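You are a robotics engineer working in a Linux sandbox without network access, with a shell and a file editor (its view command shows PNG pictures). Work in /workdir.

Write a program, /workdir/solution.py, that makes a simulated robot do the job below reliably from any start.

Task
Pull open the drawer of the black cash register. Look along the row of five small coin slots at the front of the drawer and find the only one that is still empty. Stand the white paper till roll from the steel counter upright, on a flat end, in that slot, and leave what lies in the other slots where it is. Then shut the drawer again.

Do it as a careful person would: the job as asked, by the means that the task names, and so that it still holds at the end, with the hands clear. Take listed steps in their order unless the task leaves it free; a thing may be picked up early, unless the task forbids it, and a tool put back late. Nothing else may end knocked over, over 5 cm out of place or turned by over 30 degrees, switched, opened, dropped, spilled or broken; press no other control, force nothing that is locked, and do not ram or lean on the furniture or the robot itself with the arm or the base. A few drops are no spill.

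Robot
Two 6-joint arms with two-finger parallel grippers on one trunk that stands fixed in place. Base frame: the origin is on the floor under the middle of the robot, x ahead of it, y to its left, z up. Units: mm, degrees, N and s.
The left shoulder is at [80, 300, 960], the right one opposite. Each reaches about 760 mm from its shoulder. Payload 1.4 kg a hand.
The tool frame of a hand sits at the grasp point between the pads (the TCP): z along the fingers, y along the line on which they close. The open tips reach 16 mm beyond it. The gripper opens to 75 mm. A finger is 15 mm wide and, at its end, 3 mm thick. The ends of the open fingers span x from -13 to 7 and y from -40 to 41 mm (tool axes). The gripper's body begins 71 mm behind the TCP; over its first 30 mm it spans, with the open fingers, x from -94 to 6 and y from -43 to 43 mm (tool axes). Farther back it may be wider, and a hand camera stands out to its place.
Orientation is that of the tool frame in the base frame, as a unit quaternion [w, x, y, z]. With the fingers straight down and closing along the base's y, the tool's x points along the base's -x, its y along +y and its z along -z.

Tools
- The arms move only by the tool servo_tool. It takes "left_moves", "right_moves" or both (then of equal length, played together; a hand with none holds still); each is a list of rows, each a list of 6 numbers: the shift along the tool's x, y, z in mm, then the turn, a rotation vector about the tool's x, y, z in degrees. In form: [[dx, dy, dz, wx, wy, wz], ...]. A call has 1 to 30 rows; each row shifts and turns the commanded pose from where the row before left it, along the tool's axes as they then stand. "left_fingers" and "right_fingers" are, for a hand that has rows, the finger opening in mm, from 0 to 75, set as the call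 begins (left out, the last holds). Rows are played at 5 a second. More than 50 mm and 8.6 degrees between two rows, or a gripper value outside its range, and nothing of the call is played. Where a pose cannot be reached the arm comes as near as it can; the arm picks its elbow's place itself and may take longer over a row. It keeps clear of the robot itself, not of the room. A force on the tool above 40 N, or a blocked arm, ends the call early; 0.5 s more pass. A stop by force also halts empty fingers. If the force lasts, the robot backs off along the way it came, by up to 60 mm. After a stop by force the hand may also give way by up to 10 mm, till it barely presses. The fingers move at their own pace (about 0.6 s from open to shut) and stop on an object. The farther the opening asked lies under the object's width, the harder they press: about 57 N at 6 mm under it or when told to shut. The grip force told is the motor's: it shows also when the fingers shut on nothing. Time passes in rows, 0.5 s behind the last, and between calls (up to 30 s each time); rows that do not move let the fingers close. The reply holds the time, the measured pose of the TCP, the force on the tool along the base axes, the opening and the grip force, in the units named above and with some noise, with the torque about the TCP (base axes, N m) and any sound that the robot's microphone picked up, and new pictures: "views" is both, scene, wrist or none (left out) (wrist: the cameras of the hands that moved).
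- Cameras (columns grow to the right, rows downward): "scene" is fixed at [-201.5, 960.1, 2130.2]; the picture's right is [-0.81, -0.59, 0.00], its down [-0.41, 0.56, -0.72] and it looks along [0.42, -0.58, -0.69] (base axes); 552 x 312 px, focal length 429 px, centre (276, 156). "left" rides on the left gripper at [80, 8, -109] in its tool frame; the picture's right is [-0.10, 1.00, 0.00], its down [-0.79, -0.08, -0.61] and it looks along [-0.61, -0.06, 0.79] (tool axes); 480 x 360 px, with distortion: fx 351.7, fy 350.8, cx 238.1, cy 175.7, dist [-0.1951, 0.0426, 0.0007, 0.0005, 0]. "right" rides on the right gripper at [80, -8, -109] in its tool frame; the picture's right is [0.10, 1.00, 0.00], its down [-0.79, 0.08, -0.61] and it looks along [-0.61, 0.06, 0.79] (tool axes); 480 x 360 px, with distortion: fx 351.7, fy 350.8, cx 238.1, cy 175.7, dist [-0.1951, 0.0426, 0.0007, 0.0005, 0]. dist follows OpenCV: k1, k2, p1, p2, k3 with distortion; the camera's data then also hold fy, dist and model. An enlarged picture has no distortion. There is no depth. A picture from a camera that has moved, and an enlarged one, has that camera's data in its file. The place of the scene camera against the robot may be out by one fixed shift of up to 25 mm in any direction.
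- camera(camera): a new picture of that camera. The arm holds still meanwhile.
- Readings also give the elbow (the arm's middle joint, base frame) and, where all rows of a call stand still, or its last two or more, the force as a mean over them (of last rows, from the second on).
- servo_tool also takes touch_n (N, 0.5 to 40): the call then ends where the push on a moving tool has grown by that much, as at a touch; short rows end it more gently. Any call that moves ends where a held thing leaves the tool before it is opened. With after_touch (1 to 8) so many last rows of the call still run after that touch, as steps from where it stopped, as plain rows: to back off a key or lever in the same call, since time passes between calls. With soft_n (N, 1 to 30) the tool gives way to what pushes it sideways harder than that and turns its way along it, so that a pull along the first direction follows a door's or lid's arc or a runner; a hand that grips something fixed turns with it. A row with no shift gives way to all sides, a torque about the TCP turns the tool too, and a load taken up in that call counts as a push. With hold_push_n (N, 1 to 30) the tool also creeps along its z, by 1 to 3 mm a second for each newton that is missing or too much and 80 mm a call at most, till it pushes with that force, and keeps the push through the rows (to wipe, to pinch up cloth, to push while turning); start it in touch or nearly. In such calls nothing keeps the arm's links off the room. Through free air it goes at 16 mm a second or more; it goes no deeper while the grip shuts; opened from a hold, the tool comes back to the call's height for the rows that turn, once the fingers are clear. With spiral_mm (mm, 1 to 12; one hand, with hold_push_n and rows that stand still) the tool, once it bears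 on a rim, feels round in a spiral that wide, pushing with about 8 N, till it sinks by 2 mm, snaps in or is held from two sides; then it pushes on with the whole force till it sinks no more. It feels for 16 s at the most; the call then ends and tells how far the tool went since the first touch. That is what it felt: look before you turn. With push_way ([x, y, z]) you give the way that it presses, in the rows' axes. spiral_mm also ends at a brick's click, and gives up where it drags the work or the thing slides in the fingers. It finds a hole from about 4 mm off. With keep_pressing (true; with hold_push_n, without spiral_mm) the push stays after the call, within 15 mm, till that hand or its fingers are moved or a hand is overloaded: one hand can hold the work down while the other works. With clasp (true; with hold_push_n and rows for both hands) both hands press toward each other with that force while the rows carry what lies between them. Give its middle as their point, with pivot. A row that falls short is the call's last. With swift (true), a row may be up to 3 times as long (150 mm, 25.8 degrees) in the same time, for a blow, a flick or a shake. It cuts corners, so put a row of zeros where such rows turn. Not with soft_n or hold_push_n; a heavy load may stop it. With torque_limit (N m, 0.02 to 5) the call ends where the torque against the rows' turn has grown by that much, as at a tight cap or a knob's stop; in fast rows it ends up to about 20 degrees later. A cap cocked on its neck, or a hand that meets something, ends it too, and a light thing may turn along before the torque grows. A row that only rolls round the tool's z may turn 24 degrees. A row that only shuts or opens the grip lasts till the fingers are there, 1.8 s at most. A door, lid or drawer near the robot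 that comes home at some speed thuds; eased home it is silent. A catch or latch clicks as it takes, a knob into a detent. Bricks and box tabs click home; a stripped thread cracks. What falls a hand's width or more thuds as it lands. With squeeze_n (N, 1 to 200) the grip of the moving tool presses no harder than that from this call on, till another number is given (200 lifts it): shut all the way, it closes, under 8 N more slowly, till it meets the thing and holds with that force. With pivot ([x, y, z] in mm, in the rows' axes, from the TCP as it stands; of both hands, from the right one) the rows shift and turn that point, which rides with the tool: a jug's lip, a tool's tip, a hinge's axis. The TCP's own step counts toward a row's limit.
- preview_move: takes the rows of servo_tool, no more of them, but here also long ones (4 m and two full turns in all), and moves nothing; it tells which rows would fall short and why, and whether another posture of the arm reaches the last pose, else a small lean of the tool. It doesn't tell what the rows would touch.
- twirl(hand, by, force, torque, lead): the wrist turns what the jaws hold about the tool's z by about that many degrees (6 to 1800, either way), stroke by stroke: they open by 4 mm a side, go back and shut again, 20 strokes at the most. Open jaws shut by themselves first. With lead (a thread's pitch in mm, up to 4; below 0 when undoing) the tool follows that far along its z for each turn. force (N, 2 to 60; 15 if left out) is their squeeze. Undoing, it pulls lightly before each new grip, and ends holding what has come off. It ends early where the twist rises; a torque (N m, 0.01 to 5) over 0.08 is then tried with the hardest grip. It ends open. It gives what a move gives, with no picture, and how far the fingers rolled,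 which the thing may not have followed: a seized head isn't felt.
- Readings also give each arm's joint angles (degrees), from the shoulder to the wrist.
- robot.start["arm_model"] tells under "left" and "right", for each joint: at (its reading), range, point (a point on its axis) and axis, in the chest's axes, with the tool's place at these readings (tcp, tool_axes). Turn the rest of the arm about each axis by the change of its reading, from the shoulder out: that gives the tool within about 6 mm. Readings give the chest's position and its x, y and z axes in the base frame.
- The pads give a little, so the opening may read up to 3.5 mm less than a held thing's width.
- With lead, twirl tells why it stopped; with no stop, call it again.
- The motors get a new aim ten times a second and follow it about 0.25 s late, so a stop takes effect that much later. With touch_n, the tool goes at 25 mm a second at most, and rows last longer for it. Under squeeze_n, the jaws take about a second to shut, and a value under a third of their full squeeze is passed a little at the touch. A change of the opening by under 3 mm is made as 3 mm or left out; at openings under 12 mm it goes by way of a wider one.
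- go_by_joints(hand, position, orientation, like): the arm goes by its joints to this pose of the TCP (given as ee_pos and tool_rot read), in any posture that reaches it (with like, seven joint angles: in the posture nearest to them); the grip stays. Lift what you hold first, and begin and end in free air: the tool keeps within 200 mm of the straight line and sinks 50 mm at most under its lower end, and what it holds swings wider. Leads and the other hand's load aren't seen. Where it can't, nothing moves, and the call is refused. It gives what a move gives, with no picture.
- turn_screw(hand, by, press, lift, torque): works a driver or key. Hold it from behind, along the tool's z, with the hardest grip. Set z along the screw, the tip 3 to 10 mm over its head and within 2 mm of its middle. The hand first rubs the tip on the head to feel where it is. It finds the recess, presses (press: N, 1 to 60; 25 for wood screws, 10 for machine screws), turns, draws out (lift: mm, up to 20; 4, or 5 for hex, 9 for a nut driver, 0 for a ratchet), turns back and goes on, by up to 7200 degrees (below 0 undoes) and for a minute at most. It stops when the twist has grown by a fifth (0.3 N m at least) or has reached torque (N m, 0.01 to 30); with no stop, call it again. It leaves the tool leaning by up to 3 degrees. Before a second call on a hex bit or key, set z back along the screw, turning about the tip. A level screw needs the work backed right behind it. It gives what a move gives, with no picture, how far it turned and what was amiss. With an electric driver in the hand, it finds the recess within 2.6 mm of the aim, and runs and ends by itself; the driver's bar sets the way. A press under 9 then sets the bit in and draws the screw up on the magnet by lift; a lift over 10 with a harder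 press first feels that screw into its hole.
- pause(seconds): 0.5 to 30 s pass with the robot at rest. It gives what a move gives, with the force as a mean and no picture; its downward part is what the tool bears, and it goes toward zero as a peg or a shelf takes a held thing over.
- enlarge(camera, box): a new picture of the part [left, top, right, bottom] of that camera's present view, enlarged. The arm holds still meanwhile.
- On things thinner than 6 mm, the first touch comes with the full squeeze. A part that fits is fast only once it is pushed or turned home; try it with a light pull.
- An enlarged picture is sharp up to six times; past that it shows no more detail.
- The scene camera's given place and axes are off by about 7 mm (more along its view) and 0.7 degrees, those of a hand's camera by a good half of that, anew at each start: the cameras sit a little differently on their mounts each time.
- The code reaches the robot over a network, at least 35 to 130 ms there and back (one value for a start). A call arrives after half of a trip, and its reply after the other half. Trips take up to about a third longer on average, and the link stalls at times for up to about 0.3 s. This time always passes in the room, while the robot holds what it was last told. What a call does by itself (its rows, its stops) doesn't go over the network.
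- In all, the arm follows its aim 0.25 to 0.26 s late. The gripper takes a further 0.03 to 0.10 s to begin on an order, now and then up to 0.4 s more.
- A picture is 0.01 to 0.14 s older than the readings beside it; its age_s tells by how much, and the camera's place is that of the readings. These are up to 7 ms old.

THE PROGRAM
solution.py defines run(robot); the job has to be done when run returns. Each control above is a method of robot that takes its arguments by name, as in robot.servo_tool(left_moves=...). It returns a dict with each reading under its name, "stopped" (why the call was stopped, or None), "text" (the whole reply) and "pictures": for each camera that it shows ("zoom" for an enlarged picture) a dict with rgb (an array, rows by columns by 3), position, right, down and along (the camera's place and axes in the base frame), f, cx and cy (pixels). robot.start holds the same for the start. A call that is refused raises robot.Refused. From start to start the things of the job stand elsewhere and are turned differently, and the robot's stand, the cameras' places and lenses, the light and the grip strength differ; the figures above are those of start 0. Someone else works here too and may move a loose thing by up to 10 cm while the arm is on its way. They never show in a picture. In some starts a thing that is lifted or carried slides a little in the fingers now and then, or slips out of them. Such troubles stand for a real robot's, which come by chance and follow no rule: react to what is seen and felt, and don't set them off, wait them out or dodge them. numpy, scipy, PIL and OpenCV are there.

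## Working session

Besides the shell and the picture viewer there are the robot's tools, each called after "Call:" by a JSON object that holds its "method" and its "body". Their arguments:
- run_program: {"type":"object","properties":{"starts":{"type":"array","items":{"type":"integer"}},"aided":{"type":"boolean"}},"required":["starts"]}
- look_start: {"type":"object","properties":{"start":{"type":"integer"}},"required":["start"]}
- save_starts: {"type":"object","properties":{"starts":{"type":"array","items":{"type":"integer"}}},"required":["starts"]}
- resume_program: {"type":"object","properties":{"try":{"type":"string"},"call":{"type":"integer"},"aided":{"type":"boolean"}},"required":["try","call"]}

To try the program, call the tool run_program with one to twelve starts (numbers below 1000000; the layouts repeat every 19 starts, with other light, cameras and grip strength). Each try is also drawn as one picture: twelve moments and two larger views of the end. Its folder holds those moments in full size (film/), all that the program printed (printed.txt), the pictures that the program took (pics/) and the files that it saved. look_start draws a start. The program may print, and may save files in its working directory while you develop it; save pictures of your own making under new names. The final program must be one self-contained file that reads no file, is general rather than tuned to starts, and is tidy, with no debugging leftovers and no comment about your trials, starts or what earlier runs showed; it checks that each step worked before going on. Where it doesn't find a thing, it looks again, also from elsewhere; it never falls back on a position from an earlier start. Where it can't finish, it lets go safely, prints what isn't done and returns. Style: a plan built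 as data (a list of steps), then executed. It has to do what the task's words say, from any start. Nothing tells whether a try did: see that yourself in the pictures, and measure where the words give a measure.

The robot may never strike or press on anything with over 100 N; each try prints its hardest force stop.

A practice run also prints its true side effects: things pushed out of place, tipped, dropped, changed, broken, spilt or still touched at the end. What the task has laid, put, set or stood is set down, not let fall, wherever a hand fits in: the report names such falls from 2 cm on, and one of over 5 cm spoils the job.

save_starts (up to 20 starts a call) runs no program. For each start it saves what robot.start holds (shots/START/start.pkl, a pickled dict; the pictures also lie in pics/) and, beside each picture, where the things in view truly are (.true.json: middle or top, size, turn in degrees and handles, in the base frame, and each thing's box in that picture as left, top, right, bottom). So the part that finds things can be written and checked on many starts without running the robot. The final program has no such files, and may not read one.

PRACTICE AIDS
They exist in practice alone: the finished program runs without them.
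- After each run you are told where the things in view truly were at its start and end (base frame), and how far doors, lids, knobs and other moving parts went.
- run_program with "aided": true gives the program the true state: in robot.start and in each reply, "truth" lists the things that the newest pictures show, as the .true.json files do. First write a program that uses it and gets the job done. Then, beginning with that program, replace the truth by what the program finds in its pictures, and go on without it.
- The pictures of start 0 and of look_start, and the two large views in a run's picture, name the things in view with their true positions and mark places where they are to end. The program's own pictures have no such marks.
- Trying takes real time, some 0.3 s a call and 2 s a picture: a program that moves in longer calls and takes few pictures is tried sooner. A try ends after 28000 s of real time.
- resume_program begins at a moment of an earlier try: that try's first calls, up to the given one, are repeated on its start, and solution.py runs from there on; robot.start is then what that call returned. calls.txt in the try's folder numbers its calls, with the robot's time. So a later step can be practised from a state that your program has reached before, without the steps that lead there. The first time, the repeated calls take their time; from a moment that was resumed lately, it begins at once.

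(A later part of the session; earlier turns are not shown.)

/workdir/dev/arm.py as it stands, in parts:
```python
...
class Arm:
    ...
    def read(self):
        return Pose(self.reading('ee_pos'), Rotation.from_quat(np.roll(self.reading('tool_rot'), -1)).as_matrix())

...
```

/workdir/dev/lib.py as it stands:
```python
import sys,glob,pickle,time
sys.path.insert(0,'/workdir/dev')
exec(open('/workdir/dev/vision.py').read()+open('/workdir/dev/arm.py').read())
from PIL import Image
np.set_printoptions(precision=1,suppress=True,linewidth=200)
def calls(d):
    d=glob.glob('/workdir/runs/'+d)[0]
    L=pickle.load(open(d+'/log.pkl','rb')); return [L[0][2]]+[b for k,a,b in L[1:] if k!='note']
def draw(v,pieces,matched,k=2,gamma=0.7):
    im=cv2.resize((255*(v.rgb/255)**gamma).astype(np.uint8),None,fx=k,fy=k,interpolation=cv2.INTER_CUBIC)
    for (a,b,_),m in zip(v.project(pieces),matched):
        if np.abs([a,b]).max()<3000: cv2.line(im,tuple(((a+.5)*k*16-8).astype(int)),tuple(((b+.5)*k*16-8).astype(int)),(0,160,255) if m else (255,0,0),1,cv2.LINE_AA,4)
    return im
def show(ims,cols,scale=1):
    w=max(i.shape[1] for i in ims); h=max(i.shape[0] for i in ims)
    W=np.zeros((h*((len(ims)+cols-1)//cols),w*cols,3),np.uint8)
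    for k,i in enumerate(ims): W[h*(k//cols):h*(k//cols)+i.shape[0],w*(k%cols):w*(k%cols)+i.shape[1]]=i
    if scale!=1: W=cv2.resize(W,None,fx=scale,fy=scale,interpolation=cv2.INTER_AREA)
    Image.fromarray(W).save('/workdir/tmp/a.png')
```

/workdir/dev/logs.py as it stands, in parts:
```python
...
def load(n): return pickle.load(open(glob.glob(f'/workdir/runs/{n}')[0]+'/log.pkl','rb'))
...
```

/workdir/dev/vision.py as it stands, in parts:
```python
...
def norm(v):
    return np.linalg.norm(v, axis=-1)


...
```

Call:
{"method": "run_program", "body": {"starts": [2000,2001,2002,2003,2004,2005,2006,2007,2008,2009,2010,2011], "aided": true}}

```text
start 2000: the program ran to its end; ended at 172 s after 84 calls; force stops 0; side effects: none; picture: runs/038_start2000/film.png
truly, at the start (base frame, mm): cash register cash drawer middle [825.0, -100.0, 936.0], slid to 0.0 (shut 0.0, open 300.0); till roll middle [526.0, 261.0, 925.0], turned 49.0 degrees
truly, at the end (base frame, mm): cash register cash drawer middle [825.0, -100.0, 936.0], slid to 0.1 (shut 0.0, open 300.0); till roll middle [743.0, -36.0, 948.0], turned 33.0 degrees; cash register one key middle [800.0, -75.0, 1061.0], slid to -0.0 (shut 0.0, open 2.0); cash register cash key middle [777.0, -219.0, 1054.0], slid to -0.0 (shut 0.0, open 2.0); cash register five key middle [823.0, -99.0, 1068.0], slid to -0.0 (shut 0.0, open 2.0); beer token middle [761.0, -100.0, 926.0], turned 0.0 degrees; beer token middle [761.0, 25.0, 926.0], turned 0.0 degrees; cash register void key middle [846.0, -219.0, 1076.0], slid to -0.0 (shut 0.0, open 2.0)
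truly, parts that move: cash register cash drawer slides from 0 (shut) to 300 (open) mm: 0 at the start, 0 to 300 on the way, 0.1 at the end; cash register cash key slides from 0 (shut) to 2 (open) mm: -0 at the start, -0 to -0 on the way, -0 at the end; cash register void key slides from 0 (shut) to 2 (open) mm: -0 at the start, -0 to -0 on the way, -0 at the end; cash register one key slides from 0 (shut) to 2 (open) mm: -0 at the start, -0 to -0 on the way, -0 at the end; cash register five key slides from 0 (shut) to 2 (open) mm: -0 at the start, -0 to -0 on the way, -0 at the end
bring the roll over the slot: the roll slipped out of the fingers
The roll stands in the empty slot and the drawer is shut.

start 2001: the program ran to its end; ended at 135 s after 63 calls; force stops 0; side effects: none; picture: runs/038_start2001/film.png
truly, at the start (base frame, mm): cash register cash drawer middle [875.0, -100.0, 936.0], slid to 0.0 (shut 0.0, open 300.0); till roll middle [601.0, 195.0, 925.0], turned -35.0 degrees
truly, at the end (base frame, mm): cash register cash drawer middle [875.0, -100.0, 936.0], slid to 0.0 (shut 0.0, open 300.0); till roll middle [794.0, -39.0, 948.0], turned -48.0 degrees; cash register one key middle [850.0, -75.0, 1061.0], slid to -0.0 (shut 0.0, open 2.0); cash register cash key middle [827.0, -219.0, 1054.0], slid to -0.0 (shut 0.0, open 2.0); cash register five key middle [873.0, -99.0, 1068.0], slid to -0.0 (shut 0.0, open 2.0); beer token middle [816.0, -100.0, 926.0], turned 0.0 degrees; beer token middle [816.0, 25.0, 926.0], turned 0.0 degrees; cash register void key middle [896.0, -219.0, 1076.0], slid to -0.0 (shut 0.0, open 2.0)
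truly, parts that move: cash register cash drawer slides from 0 (shut) to 300 (open) mm: 0 at the start, 0 to 294.3 on the way, 0 at the end; cash register cash key slides from 0 (shut) to 2 (open) mm: -0 at the start, -0 to -0 on the way, -0 at the end; cash register one key slides from 0 (shut) to 2 (open) mm: -0 at the start, -0 to -0 on the way, -0 at the end; cash register five key slides from 0 (shut) to 2 (open) mm: -0 at the start, -0 to -0 on the way, -0 at the end; cash register void key slides from 0 (shut) to 2 (open) mm: -0 at the start, -0 to -0 on the way, -0 at the end
The roll stands in the empty slot and the drawer is shut.

start 2002: the program ran to its end; ended at 147 s after 68 calls; force stops 0; side effects: none; picture: runs/038_start2002/film.png
truly, at the start (base frame, mm): cash register cash drawer middle [875.0, -100.0, 936.0], slid to 0.0 (shut 0.0, open 300.0); till roll middle [622.0, 305.0, 925.0], turned 34.0 degrees
truly, at the end (base frame, mm): cash register cash drawer middle [875.0, -100.0, 936.0], slid to 0.1 (shut 0.0, open 300.0); till roll middle [795.0, -37.0, 948.0], turned 5.0 degrees; cash register one key middle [850.0, -75.0, 1061.0], slid to -0.0 (shut 0.0, open 2.0); cash register cash key middle [827.0, -219.0, 1054.0], slid to -0.0 (shut 0.0, open 2.0); cash register five key middle [873.0, -99.0, 1068.0], slid to -0.0 (shut 0.0, open 2.0); beer token middle [810.0, -100.0, 926.0], turned 0.0 degrees; beer token middle [810.0, 25.0, 926.0], turned 0.0 degrees; cash register void key middle [896.0, -219.0, 1076.0], slid to -0.0 (shut 0.0, open 2.0)
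truly, parts that move: cash register cash drawer slides from 0 (shut) to 300 (open) mm: 0 at the start, 0 to 300 on the way, 0.1 at the end; cash register cash key slides from 0 (shut) to 2 (open) mm: -0 at the start, -0 to -0 on the way, -0 at the end; cash register one key slides from 0 (shut) to 2 (open) mm: -0 at the start, -0 to -0 on the way, -0 at the end; cash register five key slides from 0 (shut) to 2 (open) mm: -0 at the start, -0 to -0 on the way, -0 at the end; cash register void key slides from 0 (shut) to 2 (open) mm: -0 at the start, -0 to -0 on the way, -0 at the end
The roll stands in the empty slot and the drawer is shut.

start 2003: the program ran to its end; ended at 139 s after 67 calls; force stops 0; side effects: none; picture: runs/038_start2003/film.png
truly, at the start (base frame, mm): cash register cash drawer middle [875.0, -150.0, 936.0], slid to 0.0 (shut 0.0, open 300.0); till roll middle [572.0, 174.0, 925.0], turned -144.0 degrees
truly, at the end (base frame, mm): cash register cash drawer middle [875.0, -150.0, 936.0], slid to 0.0 (shut 0.0, open 300.0); till roll middle [794.0, -87.0, 948.0], turned -155.0 degrees; cash register one key middle [850.0, -125.0, 1061.0], slid to -0.0 (shut 0.0, open 2.0); beer token middle [779.0, -150.0, 926.0], turned 0.0 degrees; beer token middle [779.0, -25.0, 926.0], turned 0.0 degrees; cash register five key middle [873.0, -149.0, 1068.0], slid to -0.0 (shut 0.0, open 2.0); cash register cash key middle [827.0, -269.0, 1054.0], slid to -0.0 (shut 0.0, open 2.0); cash register void key middle [896.0, -269.0, 1076.0], slid to -0.0 (shut 0.0, open 2.0)
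truly, parts that move: cash register cash drawer slides from 0 (shut) to 300 (open) mm: 0 at the start, 0 to 290.6 on the way, 0 at the end; cash register cash key slides from 0 (shut) to 2 (open) mm: -0 at the start, -0 to -0 on the way, -0 at the end; cash register one key slides from 0 (shut) to 2 (open) mm: -0 at the start, -0 to -0 on the way, -0 at the end; cash register five key slides from 0 (shut) to 2 (open) mm: -0 at the start, -0 to -0 on the way, -0 at the end; cash register void key slides from 0 (shut) to 2 (open) mm: -0 at the start, -0 to -0 on the way, -0 at the end
The roll stands in the empty slot and the drawer is shut.

start 2004: the program ran to its end; ended at 136 s after 65 calls; force stops 0; side effects: none; picture: runs/038_start2004/film.png
truly, at the start (base frame, mm): cash register cash drawer middle [875.0, -100.0, 936.0], slid to 0.0 (shut 0.0, open 300.0); till roll middle [616.0, 215.0, 925.0], turned 44.0 degrees
truly, at the end (base frame, mm): cash register cash drawer middle [875.0, -100.0, 936.0], slid to 0.0 (shut 0.0, open 300.0); till roll middle [798.0, -37.0, 948.0], turned 28.0 degrees; beer token middle [775.0, -100.0, 926.0], turned 0.0 degrees; cash register one key middle [850.0, -75.0, 1061.0], slid to -0.0 (shut 0.0, open 2.0); cash register cash key middle [827.0, -219.0, 1054.0], slid to -0.0 (shut 0.0, open 2.0); cash register five key middle [873.0, -99.0, 1068.0], slid to -0.0 (shut 0.0, open 2.0); beer token middle [775.0, 25.0, 926.0], turned 0.0 degrees; cash register void key middle [896.0, -219.0, 1076.0], slid to -0.0 (shut 0.0, open 2.0)
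truly, parts that move: cash register cash drawer slides from 0 (shut) to 300 (open) mm: 0 at the start, 0 to 293.1 on the way, 0 at the end; cash register cash key slides from 0 (shut) to 2 (open) mm: -0 at the start, -0 to -0 on the way, -0 at the end; cash register one key slides from 0 (shut) to 2 (open) mm: -0 at the start, -0 to -0 on the way, -0 at the end; cash register five key slides from 0 (shut) to 2 (open) mm: -0 at the start, -0 to -0 on the way, -0 at the end; cash register void key slides from 0 (shut) to 2 (open) mm: -0 at the start, -0 to -0 on the way, -0 at the end
The roll stands in the empty slot and the drawer is shut.

start 2005: the program ran to its end; ended at 143 s after 65 calls; force stops 0; side effects: none; picture: runs/038_start2005/film.png
truly, at the start (base frame, mm): cash register cash drawer middle [825.0, -50.0, 936.0], slid to 0.0 (shut 0.0, open 300.0); till roll middle [556.0, 355.0, 925.0], turned 123.0 degrees; cash register cash key middle [777.0, -169.0, 1054.0], slid to -0.0 (shut 0.0, open 2.0)
truly, at the end (base frame, mm): cash register cash drawer middle [825.0, -50.0, 936.0], slid to 0.0 (shut 0.0, open 300.0); till roll middle [748.0, 15.0, 948.0], turned 90.0 degrees; cash register cash key middle [777.0, -169.0, 1054.0], slid to -0.0 (shut 0.0, open 2.0); beer token middle [720.0, -50.0, 926.0], turned 0.0 degrees; cash register one key middle [800.0, -25.0, 1061.0], slid to -0.0 (shut 0.0, open 2.0); cash register five key middle [823.0, -49.0, 1068.0], slid to -0.0 (shut 0.0, open 2.0); beer token middle [720.0, 75.0, 926.0], turned 0.0 degrees; cash register void key middle [846.0, -169.0, 1076.0], slid to -0.0 (shut 0.0, open 2.0)
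truly, parts that move: cash register cash drawer slides from 0 (shut) to 300 (open) mm: 0 at the start, 0 to 300 on the way, 0 at the end; cash register cash key slides from 0 (shut) to 2 (open) mm: -0 at the start, -0 to -0 on the way, -0 at the end; cash register void key slides from 0 (shut) to 2 (open) mm: -0 at the start, -0 to -0 on the way, -0 at the end; cash register one key slides from 0 (shut) to 2 (open) mm: -0 at the start, -0 to -0 on the way, -0 at the end; cash register five key slides from 0 (shut) to 2 (open) mm: -0 at the start, -0 to -0 on the way, -0 at the end
The roll stands in the empty slot and the drawer is shut.

start 2006: the program ran to its end; ended at 145 s after 68 calls; force stops 0; side effects: none; picture: runs/038_start2006/film.png
truly, at the start (base frame, mm): cash register cash drawer middle [875.0, -100.0, 936.0], slid to 0.0 (shut 0.0, open 300.0); till roll middle [554.0, 225.0, 925.0], turned -84.0 degrees
truly, at the end (base frame, mm): cash register cash drawer middle [875.0, -100.0, 936.0], slid to 0.0 (shut 0.0, open 300.0); till roll middle [795.0, -38.0, 948.0], turned -101.0 degrees; beer token middle [769.0, -100.0, 926.0], turned 0.0 degrees; cash register one key middle [850.0, -75.0, 1061.0], slid to -0.0 (shut 0.0, open 2.0); cash register cash key middle [827.0, -219.0, 1054.0], slid to -0.0 (shut 0.0, open 2.0); cash register five key middle [873.0, -99.0, 1068.0], slid to -0.0 (shut 0.0, open 2.0); beer token middle [769.0, 25.0, 926.0], turned 0.0 degrees; cash register void key middle [896.0, -219.0, 1076.0], slid to -0.0 (shut 0.0, open 2.0)
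truly, parts that move: cash register cash drawer slides from 0 (shut) to 300 (open) mm: 0 at the start, 0 to 295.5 on the way, 0 at the end; cash register cash key slides from 0 (shut) to 2 (open) mm: -0 at the start, -0 to -0 on the way, -0 at the end; cash register one key slides from 0 (shut) to 2 (open) mm: -0 at the start, -0 to -0 on the way, -0 at the end; cash register five key slides from 0 (shut) to 2 (open) mm: -0 at the start, -0 to -0 on the way, -0 at the end; cash register void key slides from 0 (shut) to 2 (open) mm: -0 at the start, -0 to -0 on the way, -0 at the end
The roll stands in the empty slot and the drawer is shut.

start 2007: the program ran to its end; ended at 141 s after 64 calls; force stops 0; side effects: none; picture: runs/038_start2007/film.png
truly, at the start (base frame, mm): cash register cash drawer middle [825.0, -50.0, 936.0], slid to 0.0 (shut 0.0, open 300.0); till roll middle [467.0, 249.0, 925.0], turned 49.0 degrees
truly, at the end (base frame, mm): cash register cash drawer middle [825.0, -50.0, 936.0], slid to -0.0 (shut 0.0, open 300.0); till roll middle [745.0, 14.0, 948.0], turned 31.0 degrees; cash register one key middle [800.0, -25.0, 1061.0], slid to -0.0 (shut 0.0, open 2.0); cash register cash key middle [777.0, -169.0, 1054.0], slid to -0.0 (shut 0.0, open 2.0); cash register five key middle [823.0, -49.0, 1068.0], slid to -0.0 (shut 0.0, open 2.0); beer token middle [762.0, -50.0, 926.0], turned 0.0 degrees; beer token middle [762.0, 75.0, 926.0], turned 0.0 degrees; cash register void key middle [846.0, -169.0, 1076.0], slid to -0.0 (shut 0.0, open 2.0)
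truly, parts that move: cash register cash drawer slides from 0 (shut) to 300 (open) mm: 0 at the start, 0 to 299.5 on the way, -0 at the end; cash register cash key slides from 0 (shut) to 2 (open) mm: -0 at the start, -0 to -0 on the way, -0 at the end; cash register void key slides from 0 (shut) to 2 (open) mm: -0 at the start, -0 to -0 on the way, -0 at the end; cash register one key slides from 0 (shut) to 2 (open) mm: -0 at the start, -0 to -0 on the way, -0 at the end; cash register five key slides from 0 (shut) to 2 (open) mm: -0 at the start, -0 to -0 on the way, -0 at the end
The roll stands in the empty slot and the drawer is shut.

start 2008: the program ran to its end; ended at 142 s after 66 calls; force stops 0; side effects: none; picture: runs/038_start2008/film.png
truly, at the start (base frame, mm): cash register cash drawer middle [825.0, -150.0, 936.0], slid to 0.0 (shut 0.0, open 300.0); till roll middle [478.0, 211.0, 925.0], turned 126.0 degrees
truly, at the end (base frame, mm): cash register cash drawer middle [825.0, -150.0, 936.0], slid to 0.0 (shut 0.0, open 300.0); till roll middle [744.0, -84.0, 948.0], turned 115.0 degrees; cash register one key middle [800.0, -125.0, 1061.0], slid to -0.0 (shut 0.0, open 2.0); beer token middle [743.0, -150.0, 926.0], turned 0.0 degrees; cash register five key middle [823.0, -149.0, 1068.0], slid to -0.0 (shut 0.0, open 2.0); beer token middle [743.0, -25.0, 926.0], turned 0.0 degrees; cash register cash key middle [777.0, -269.0, 1054.0], slid to -0.0 (shut 0.0, open 2.0); cash register void key middle [846.0, -269.0, 1076.0], slid to -0.0 (shut 0.0, open 2.0)
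truly, parts that move: cash register cash drawer slides from 0 (shut) to 300 (open) mm: 0 at the start, 0 to 291.6 on the way, 0 at the end; cash register one key slides from 0 (shut) to 2 (open) mm: -0 at the start, -0 to -0 on the way, -0 at the end; cash register five key slides from 0 (shut) to 2 (open) mm: -0 at the start, -0 to -0 on the way, -0 at the end; cash register cash key slides from 0 (shut) to 2 (open) mm: -0 at the start, -0 to -0 on the way, -0 at the end; cash register void key slides from 0 (shut) to 2 (open) mm: -0 at the start, -0 to -0 on the way, -0 at the end
The roll stands in the empty slot and the drawer is shut.

start 2009: the program ran to its end; ended at 142 s after 66 calls; force stops 0; side effects: none; picture: runs/038_start2009/film.png
truly, at the start (base frame, mm): cash register cash drawer middle [875.0, -100.0, 936.0], slid to 0.0 (shut 0.0, open 300.0); till roll middle [569.0, 320.0, 925.0], turned 4.0 degrees
truly, at the end (base frame, mm): cash register cash drawer middle [875.0, -100.0, 936.0], slid to 0.0 (shut 0.0, open 300.0); till roll middle [795.0, -35.0, 948.0], turned -16.0 degrees; beer token middle [769.0, -100.0, 926.0], turned 0.0 degrees; cash register one key middle [850.0, -75.0, 1061.0], slid to -0.0 (shut 0.0, open 2.0); cash register cash key middle [827.0, -219.0, 1054.0], slid to -0.0 (shut 0.0, open 2.0); cash register five key middle [873.0, -99.0, 1068.0], slid to -0.0 (shut 0.0, open 2.0); beer token middle [769.0, 25.0, 926.0], turned 0.0 degrees; cash register void key middle [896.0, -219.0, 1076.0], slid to -0.0 (shut 0.0, open 2.0)
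truly, parts that move: cash register cash drawer slides from 0 (shut) to 300 (open) mm: 0 at the start, 0 to 300 on the way, 0 at the end; cash register cash key slides from 0 (shut) to 2 (open) mm: -0 at the start, -0 to -0 on the way, -0 at the end; cash register one key slides from 0 (shut) to 2 (open) mm: -0 at the start, -0 to -0 on the way, -0 at the end; cash register five key slides from 0 (shut) to 2 (open) mm: -0 at the start, -0 to -0 on the way, -0 at the end; cash register void key slides from 0 (shut) to 2 (open) mm: -0 at the start, -0 to -0 on the way, -0 at the end
The roll stands in the empty slot and the drawer is shut.

start 2010: the program ran to its end; ended at 158 s after 73 calls; force stops 0; side effects: none; picture: runs/038_start2010/film.png
truly, at the start (base frame, mm): cash register cash drawer middle [875.0, -100.0, 936.0], slid to 0.0 (shut 0.0, open 300.0); till roll middle [631.0, 282.0, 925.0], turned 0.0 degrees
truly, at the end (base frame, mm): cash register cash drawer middle [875.0, -100.0, 936.0], slid to -0.0 (shut 0.0, open 300.0); till roll middle [797.0, -37.0, 948.0], turned -24.0 degrees; beer token middle [771.0, -100.0, 926.0], turned 0.0 degrees; cash register one key middle [850.0, -75.0, 1061.0], slid to -0.0 (shut 0.0, open 2.0); cash register cash key middle [827.0, -219.0, 1054.0], slid to -0.0 (shut 0.0, open 2.0); cash register five key middle [873.0, -99.0, 1068.0], slid to -0.0 (shut 0.0, open 2.0); beer token middle [771.0, 25.0, 926.0], turned 0.0 degrees; cash register void key middle [896.0, -219.0, 1076.0], slid to -0.0 (shut 0.0, open 2.0)
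truly, parts that move: cash register cash drawer slides from 0 (shut) to 300 (open) mm: 0 at the start, 0 to 300 on the way, -0 at the end; cash register cash key slides from 0 (shut) to 2 (open) mm: -0 at the start, -0 to -0 on the way, -0 at the end; cash register one key slides from 0 (shut) to 2 (open) mm: -0 at the start, -0 to -0 on the way, -0 at the end; cash register five key slides from 0 (shut) to 2 (open) mm: -0 at the start, -0 to -0 on the way, -0 at the end; cash register void key slides from 0 (shut) to 2 (open) mm: -0 at the start, -0 to -0 on the way, -0 at the end
The roll stands in the empty slot and the drawer is shut.

start 2011: the program ran to its end; ended at 145 s after 67 calls; force stops 0; side effects: none; picture: runs/038_start2011/film.png
truly, at the start (base frame, mm): cash register cash drawer middle [875.0, -100.0, 936.0], slid to 0.0 (shut 0.0, open 300.0); till roll middle [640.0, 258.0, 925.0], turned 4.0 degrees
truly, at the end (base frame, mm): cash register cash drawer middle [875.0, -100.0, 936.0], slid to -0.0 (shut 0.0, open 300.0); till roll middle [798.0, -37.0, 948.0], turned -18.0 degrees; cash register one key middle [850.0, -75.0, 1061.0], slid to -0.0 (shut 0.0, open 2.0); beer token middle [792.0, -100.0, 926.0], turned 0.0 degrees; cash register five key middle [873.0, -99.0, 1068.0], slid to -0.0 (shut 0.0, open 2.0); cash register cash key middle [827.0, -219.0, 1054.0], slid to -0.0 (shut 0.0, open 2.0); beer token middle [792.0, 25.0, 926.0], turned 0.0 degrees; cash register void key middle [896.0, -219.0, 1076.0], slid to -0.0 (shut 0.0, open 2.0)
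truly, parts that move: cash register cash drawer slides from 0 (shut) to 300 (open) mm: 0 at the start, 0 to 300 on the way, -0 at the end; cash register cash key slides from 0 (shut) to 2 (open) mm: -0 at the start, -0 to -0 on the way, -0 at the end; cash register one key slides from 0 (shut) to 2 (open) mm: -0 at the start, -0 to -0 on the way, -0 at the end; cash register five key slides from 0 (shut) to 2 (open) mm: -0 at the start, -0 to -0 on the way, -0 at the end; cash register void key slides from 0 (shut) to 2 (open) mm: -0 at the start, -0 to -0 on the way, -0 at the end
The roll stands in the empty slot and the drawer is shut.
```

```bash
cd /workdir && python3 dev/sum.py '038*'
```

```text
start2000 T2,60 G28,63 C47/122 p44,h-5,z22 
   !![37] bring the roll over the slot: the roll slipped out of the fingers
   p44,h-8,z20 o(-10,6,-3|2) o(-1,-2,0|1) D-3>-0,f1 R1,1 F(-12,1,-2|0.78,0.50) G28,64 S14c-1
start2001 T1,60 G28,65 C46/152 p44,h-11,z24 o(13,3,-3|2) o(0,1,-0|1) D-3>-0,f3 R0,1 F(-3,-2,-0|0.87,1.00) G27,65 S14c1
start2002 T0,60 G28,66 C52/144 p44,h0,z19 o(-10,-4,-1|2) o(-1,-2,1|1) D-3>1,f2 R1,2 F(-5,0,-1|0.83,1.00) G28,64 S14c-1
start2003 T0,61 G28,64 C54/146 p40,h-14,z23 o(-1,13,-4|3) o(-0,-0,-1|1) D-3>-1,f2 R2,1 F(2,1,-3|0.78,0.62) G28,64 
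   stop[63] stopped in row 26 (right hand): the arm was blocked (hand on something outside); the comma
   S14c1
start2004 T3,62 G28,64 C43/126 p40,h-9,z21 o(0,-12,-2|0) o(-1,-2,-0|1) D-3>-1,f3 R0,1 F(-3,-1,0|0.83,1.00) G28,65 S14c1
start2005 T7,60 G27,70 C39/103 p44,h6,z22 o(-7,9,2|6) o(-1,-1,-0|1) D-3>3,f2 R1,1 F(-6,1,1|0.78,1.00) G28,65 S14c0
start2006 T1,61 G28,66 C48/98 p40,h-8,z18 o(-0,-3,-3|1) o(-0,-1,-1|0) D-3>0,f1 R2,1 F(-4,-1,0|0.75,0.88) G28,65 
   stop[64] stopped in row 26 (right hand): the arm was blocked (hand on something outside); the comma
   S14c-0
start2007 T1,62 G28,64 C38/123 p44,h-7,z22 o(-7,1,-1|1) o(-1,-2,0|0) D-3>1,f1 R1,2 F(-10,0,-1|0.88,0.75) G28,64 S14c1
start2008 T3,60 G28,63 C61/153 p40,h-12,z20 o(-3,-7,-4|1) o(-2,-2,-1|1) D-3>0,f3 R3,1 F(-3,1,-0|0.83,1.00) G28,65 S14c1
start2009 T1,60 G28,63 C45/118 p44,h2,z21 o(3,1,-3|4) o(-1,-1,-0|1) D-3>-0,f2 R1,2 F(-10,5,-2|0.87,0.62) G28,64 S14c1
start2010 T0,61 G28,65 C49/113 p44,h-2,z21 o(9,6,-1|3) o(-0,1,-1|0) D-3>0,f2 R0,1 F(-5,-1,-0|0.79,1.00) G28,65 S14c0
start2011 T5,62 G28,65 C59/202 p44,h-4,z21 o(-11,-3,-0|2) o(-2,-2,-0|1) D-3>1,f4 R1,2 F(-8,1,0|0.83,1.00) G28,65 S14c0
```

```bash
cd /workdir && python3 - <<'E'
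exec(open('/workdir/dev/lib.py').read())
for d,ns in (('038_start2003',(62,63,64,65)),('038_start2006',(63,64,65,66))):
    L=pickle.load(open(glob.glob('runs/'+d)[0]+'/log.pkl','rb')); L=[l for l in L if l[0]!='note']
    for n in ns:
        k,a,b=L[n]
        print(d,n,k,{x:(len(y) if 'moves' in x else y) for x,y in a.items()},b['right_ee_pos'],b['right_contact_force'],b['right_joint angles'],b['right_opening'],b['stopped'],[l for l in b['text'].split('\n') if 'heard' in l or 'reach' in l])
        if 'soft_n' in a: print(np.array(a['right_moves'])[[0,1,2,3,10,-4,-3,-2,-1]])
E
```

```text
038_start2003 62 servo_tool {'right_moves': 4, 'right_fingers': 0} [418.9, -100.8, 962.1] [-0.3, -1.3, -0.3] [38.0, 3.3, 0.0, 156.0, -55.4, 126.6, 92.7] 28.1 None []
038_start2003 63 servo_tool {'right_moves': 26, 'soft_n': 8} [667.5, -101.2, 963.5] [1.3, 0.3, 0.1] [19.0, 41.3, 0.0, 98.7, -39.5, 108.0, 88.1] 27.7 stopped in row 26 (right hand): the arm was blocked (hand on something outside); the commanded pose is now the measured one []
[[-0.1  0.7  3.6 -0.   0.   0. ]
 [-0.4  1.3  7.2 -0.   0.  -0. ]
 [-0.7  2.  10.8 -0.   0.  -0. ]
 [-0.7  1.2 10.8  0.1 -0.  -0.1]
 [-0.6  2.  10.7 -0.   0.   0. ]
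 [-0.6  2.  10.6 -0.   0.   0. ]
 [-0.4  1.3  7.  -0.   0.   0. ]
 [-0.2  0.6  3.4 -0.   0.   0. ]
 [ 0.   0.   0.   0.   0.   0. ]]
038_start2003 64 servo_tool {'right_moves': 19, 'touch_n': 14} [706.5, -101.0, 963.6] [-1.2, 0.7, -1.1] [17.6, 48.6, 0.0, 86.3, -36.0, 106.7, 87.6] 27.0 stopped in row 12 (right hand): the force on the tool changed by as much as was asked; the commanded pose now lies on the row's line, as far along as the tool got ['heard: click']
038_start2003 65 servo_tool {'right_moves': 4, 'right_fingers': 54} [706.2, -101.2, 960.5] [-2.8, -1.0, 0.2] [17.6, 48.6, 0.0, 86.4, -35.4, 106.7, 87.5] 54.0 None []
038_start2006 63 servo_tool {'right_moves': 4, 'right_fingers': 0} [429.6, -98.2, 956.3] [-2.5, -1.2, -0.6] [36.5, 6.3, 0.0, 154.1, -55.8, 124.3, 95.5] 27.7 None []
038_start2006 64 servo_tool {'right_moves': 26, 'soft_n': 8} [675.7, -99.9, 958.4] [0.8, 0.0, -0.2] [18.4, 43.2, 0.0, 96.0, -37.7, 106.4, 91.4] 27.4 stopped in row 26 (right hand): the arm was blocked (hand on something outside); the commanded pose is now the measured one []
[[-0.2  0.8  3.5 -0.   0.   0. ]
 [-0.5  1.5  7.1 -0.   0.   0. ]
 [-0.8  2.2 10.6 -0.   0.   0. ]
 [-0.8  2.2 10.6 -0.   0.   0. ]
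 [-0.7  2.2 10.5 -0.   0.   0. ]
 [-0.7  2.1 10.3 -0.   0.   0. ]
 [-0.5  1.4  6.7 -0.   0.   0. ]
 [-0.3  0.7  3.3 -0.   0.   0. ]
 [ 0.   0.   0.   0.   0.   0. ]]
038_start2006 65 servo_tool {'right_moves': 19, 'touch_n': 14} [712.0, -100.0, 958.7] [-2.2, 0.3, 0.9] [17.2, 50.1, 0.0, 84.2, -34.1, 105.3, 90.9] 26.9 stopped in row 11 (right hand): the force on the tool changed by as much as was asked; the commanded pose now lies on the row's line, as far along as the tool got ['heard: click']
038_start2006 66 servo_tool {'right_moves': 4, 'right_fingers': 54} [711.9, -99.7, 958.5] [-0.9, -0.7, -0.4] [17.2, 50.1, 0.0, 84.2, -34.0, 105.3, 91.0] 53.8 None []
```

```bash
cd /workdir && cat > dev/moved.py <<'E'
import pickle,glob,numpy as np,sys
tot=0
for d in sorted(glob.glob('/workdir/runs/'+sys.argv[1])):
    try: L=pickle.load(open(d+'/log.pkl','rb'))
    except Exception: continue
    first=None;n=-1;prev=None
    for k,a,b in L:
        if k=='note':
            if a=='grasp': break
            continue
        n+=1
        t=next((t for t in b.get('truth') or [] if 'roll' in t['name']),None)
        if not t: continue
        c=np.array(t['centre'])
        if first is None: first=c; tot+=1
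        if np.linalg.norm(c-first)>12:
            print(d[14:],prev,n,first,c,t['tilt'],b.get('left_ee_pos'),b.get('time_s')); break
        prev=n
print(tot)
E
python3 dev/moved.py '0*'
```

```text
Traceback (most recent call last):
  File "/workdir/dev/moved.py", line 7, in <module>
    for k,a,b in L:
        ^^^^^
ValueError: too many values to unpack (expected 3)
```

```bash
cd /workdir && sed -i 's/^    first=None;n=-1/    if len(L[0])!=3 or not isinstance(L[0][0],str): continue\n    first=None;n=-1/' dev/moved.py && python3 dev/moved.py '0*' 2>&1 | tail -30
```

```text
131
```

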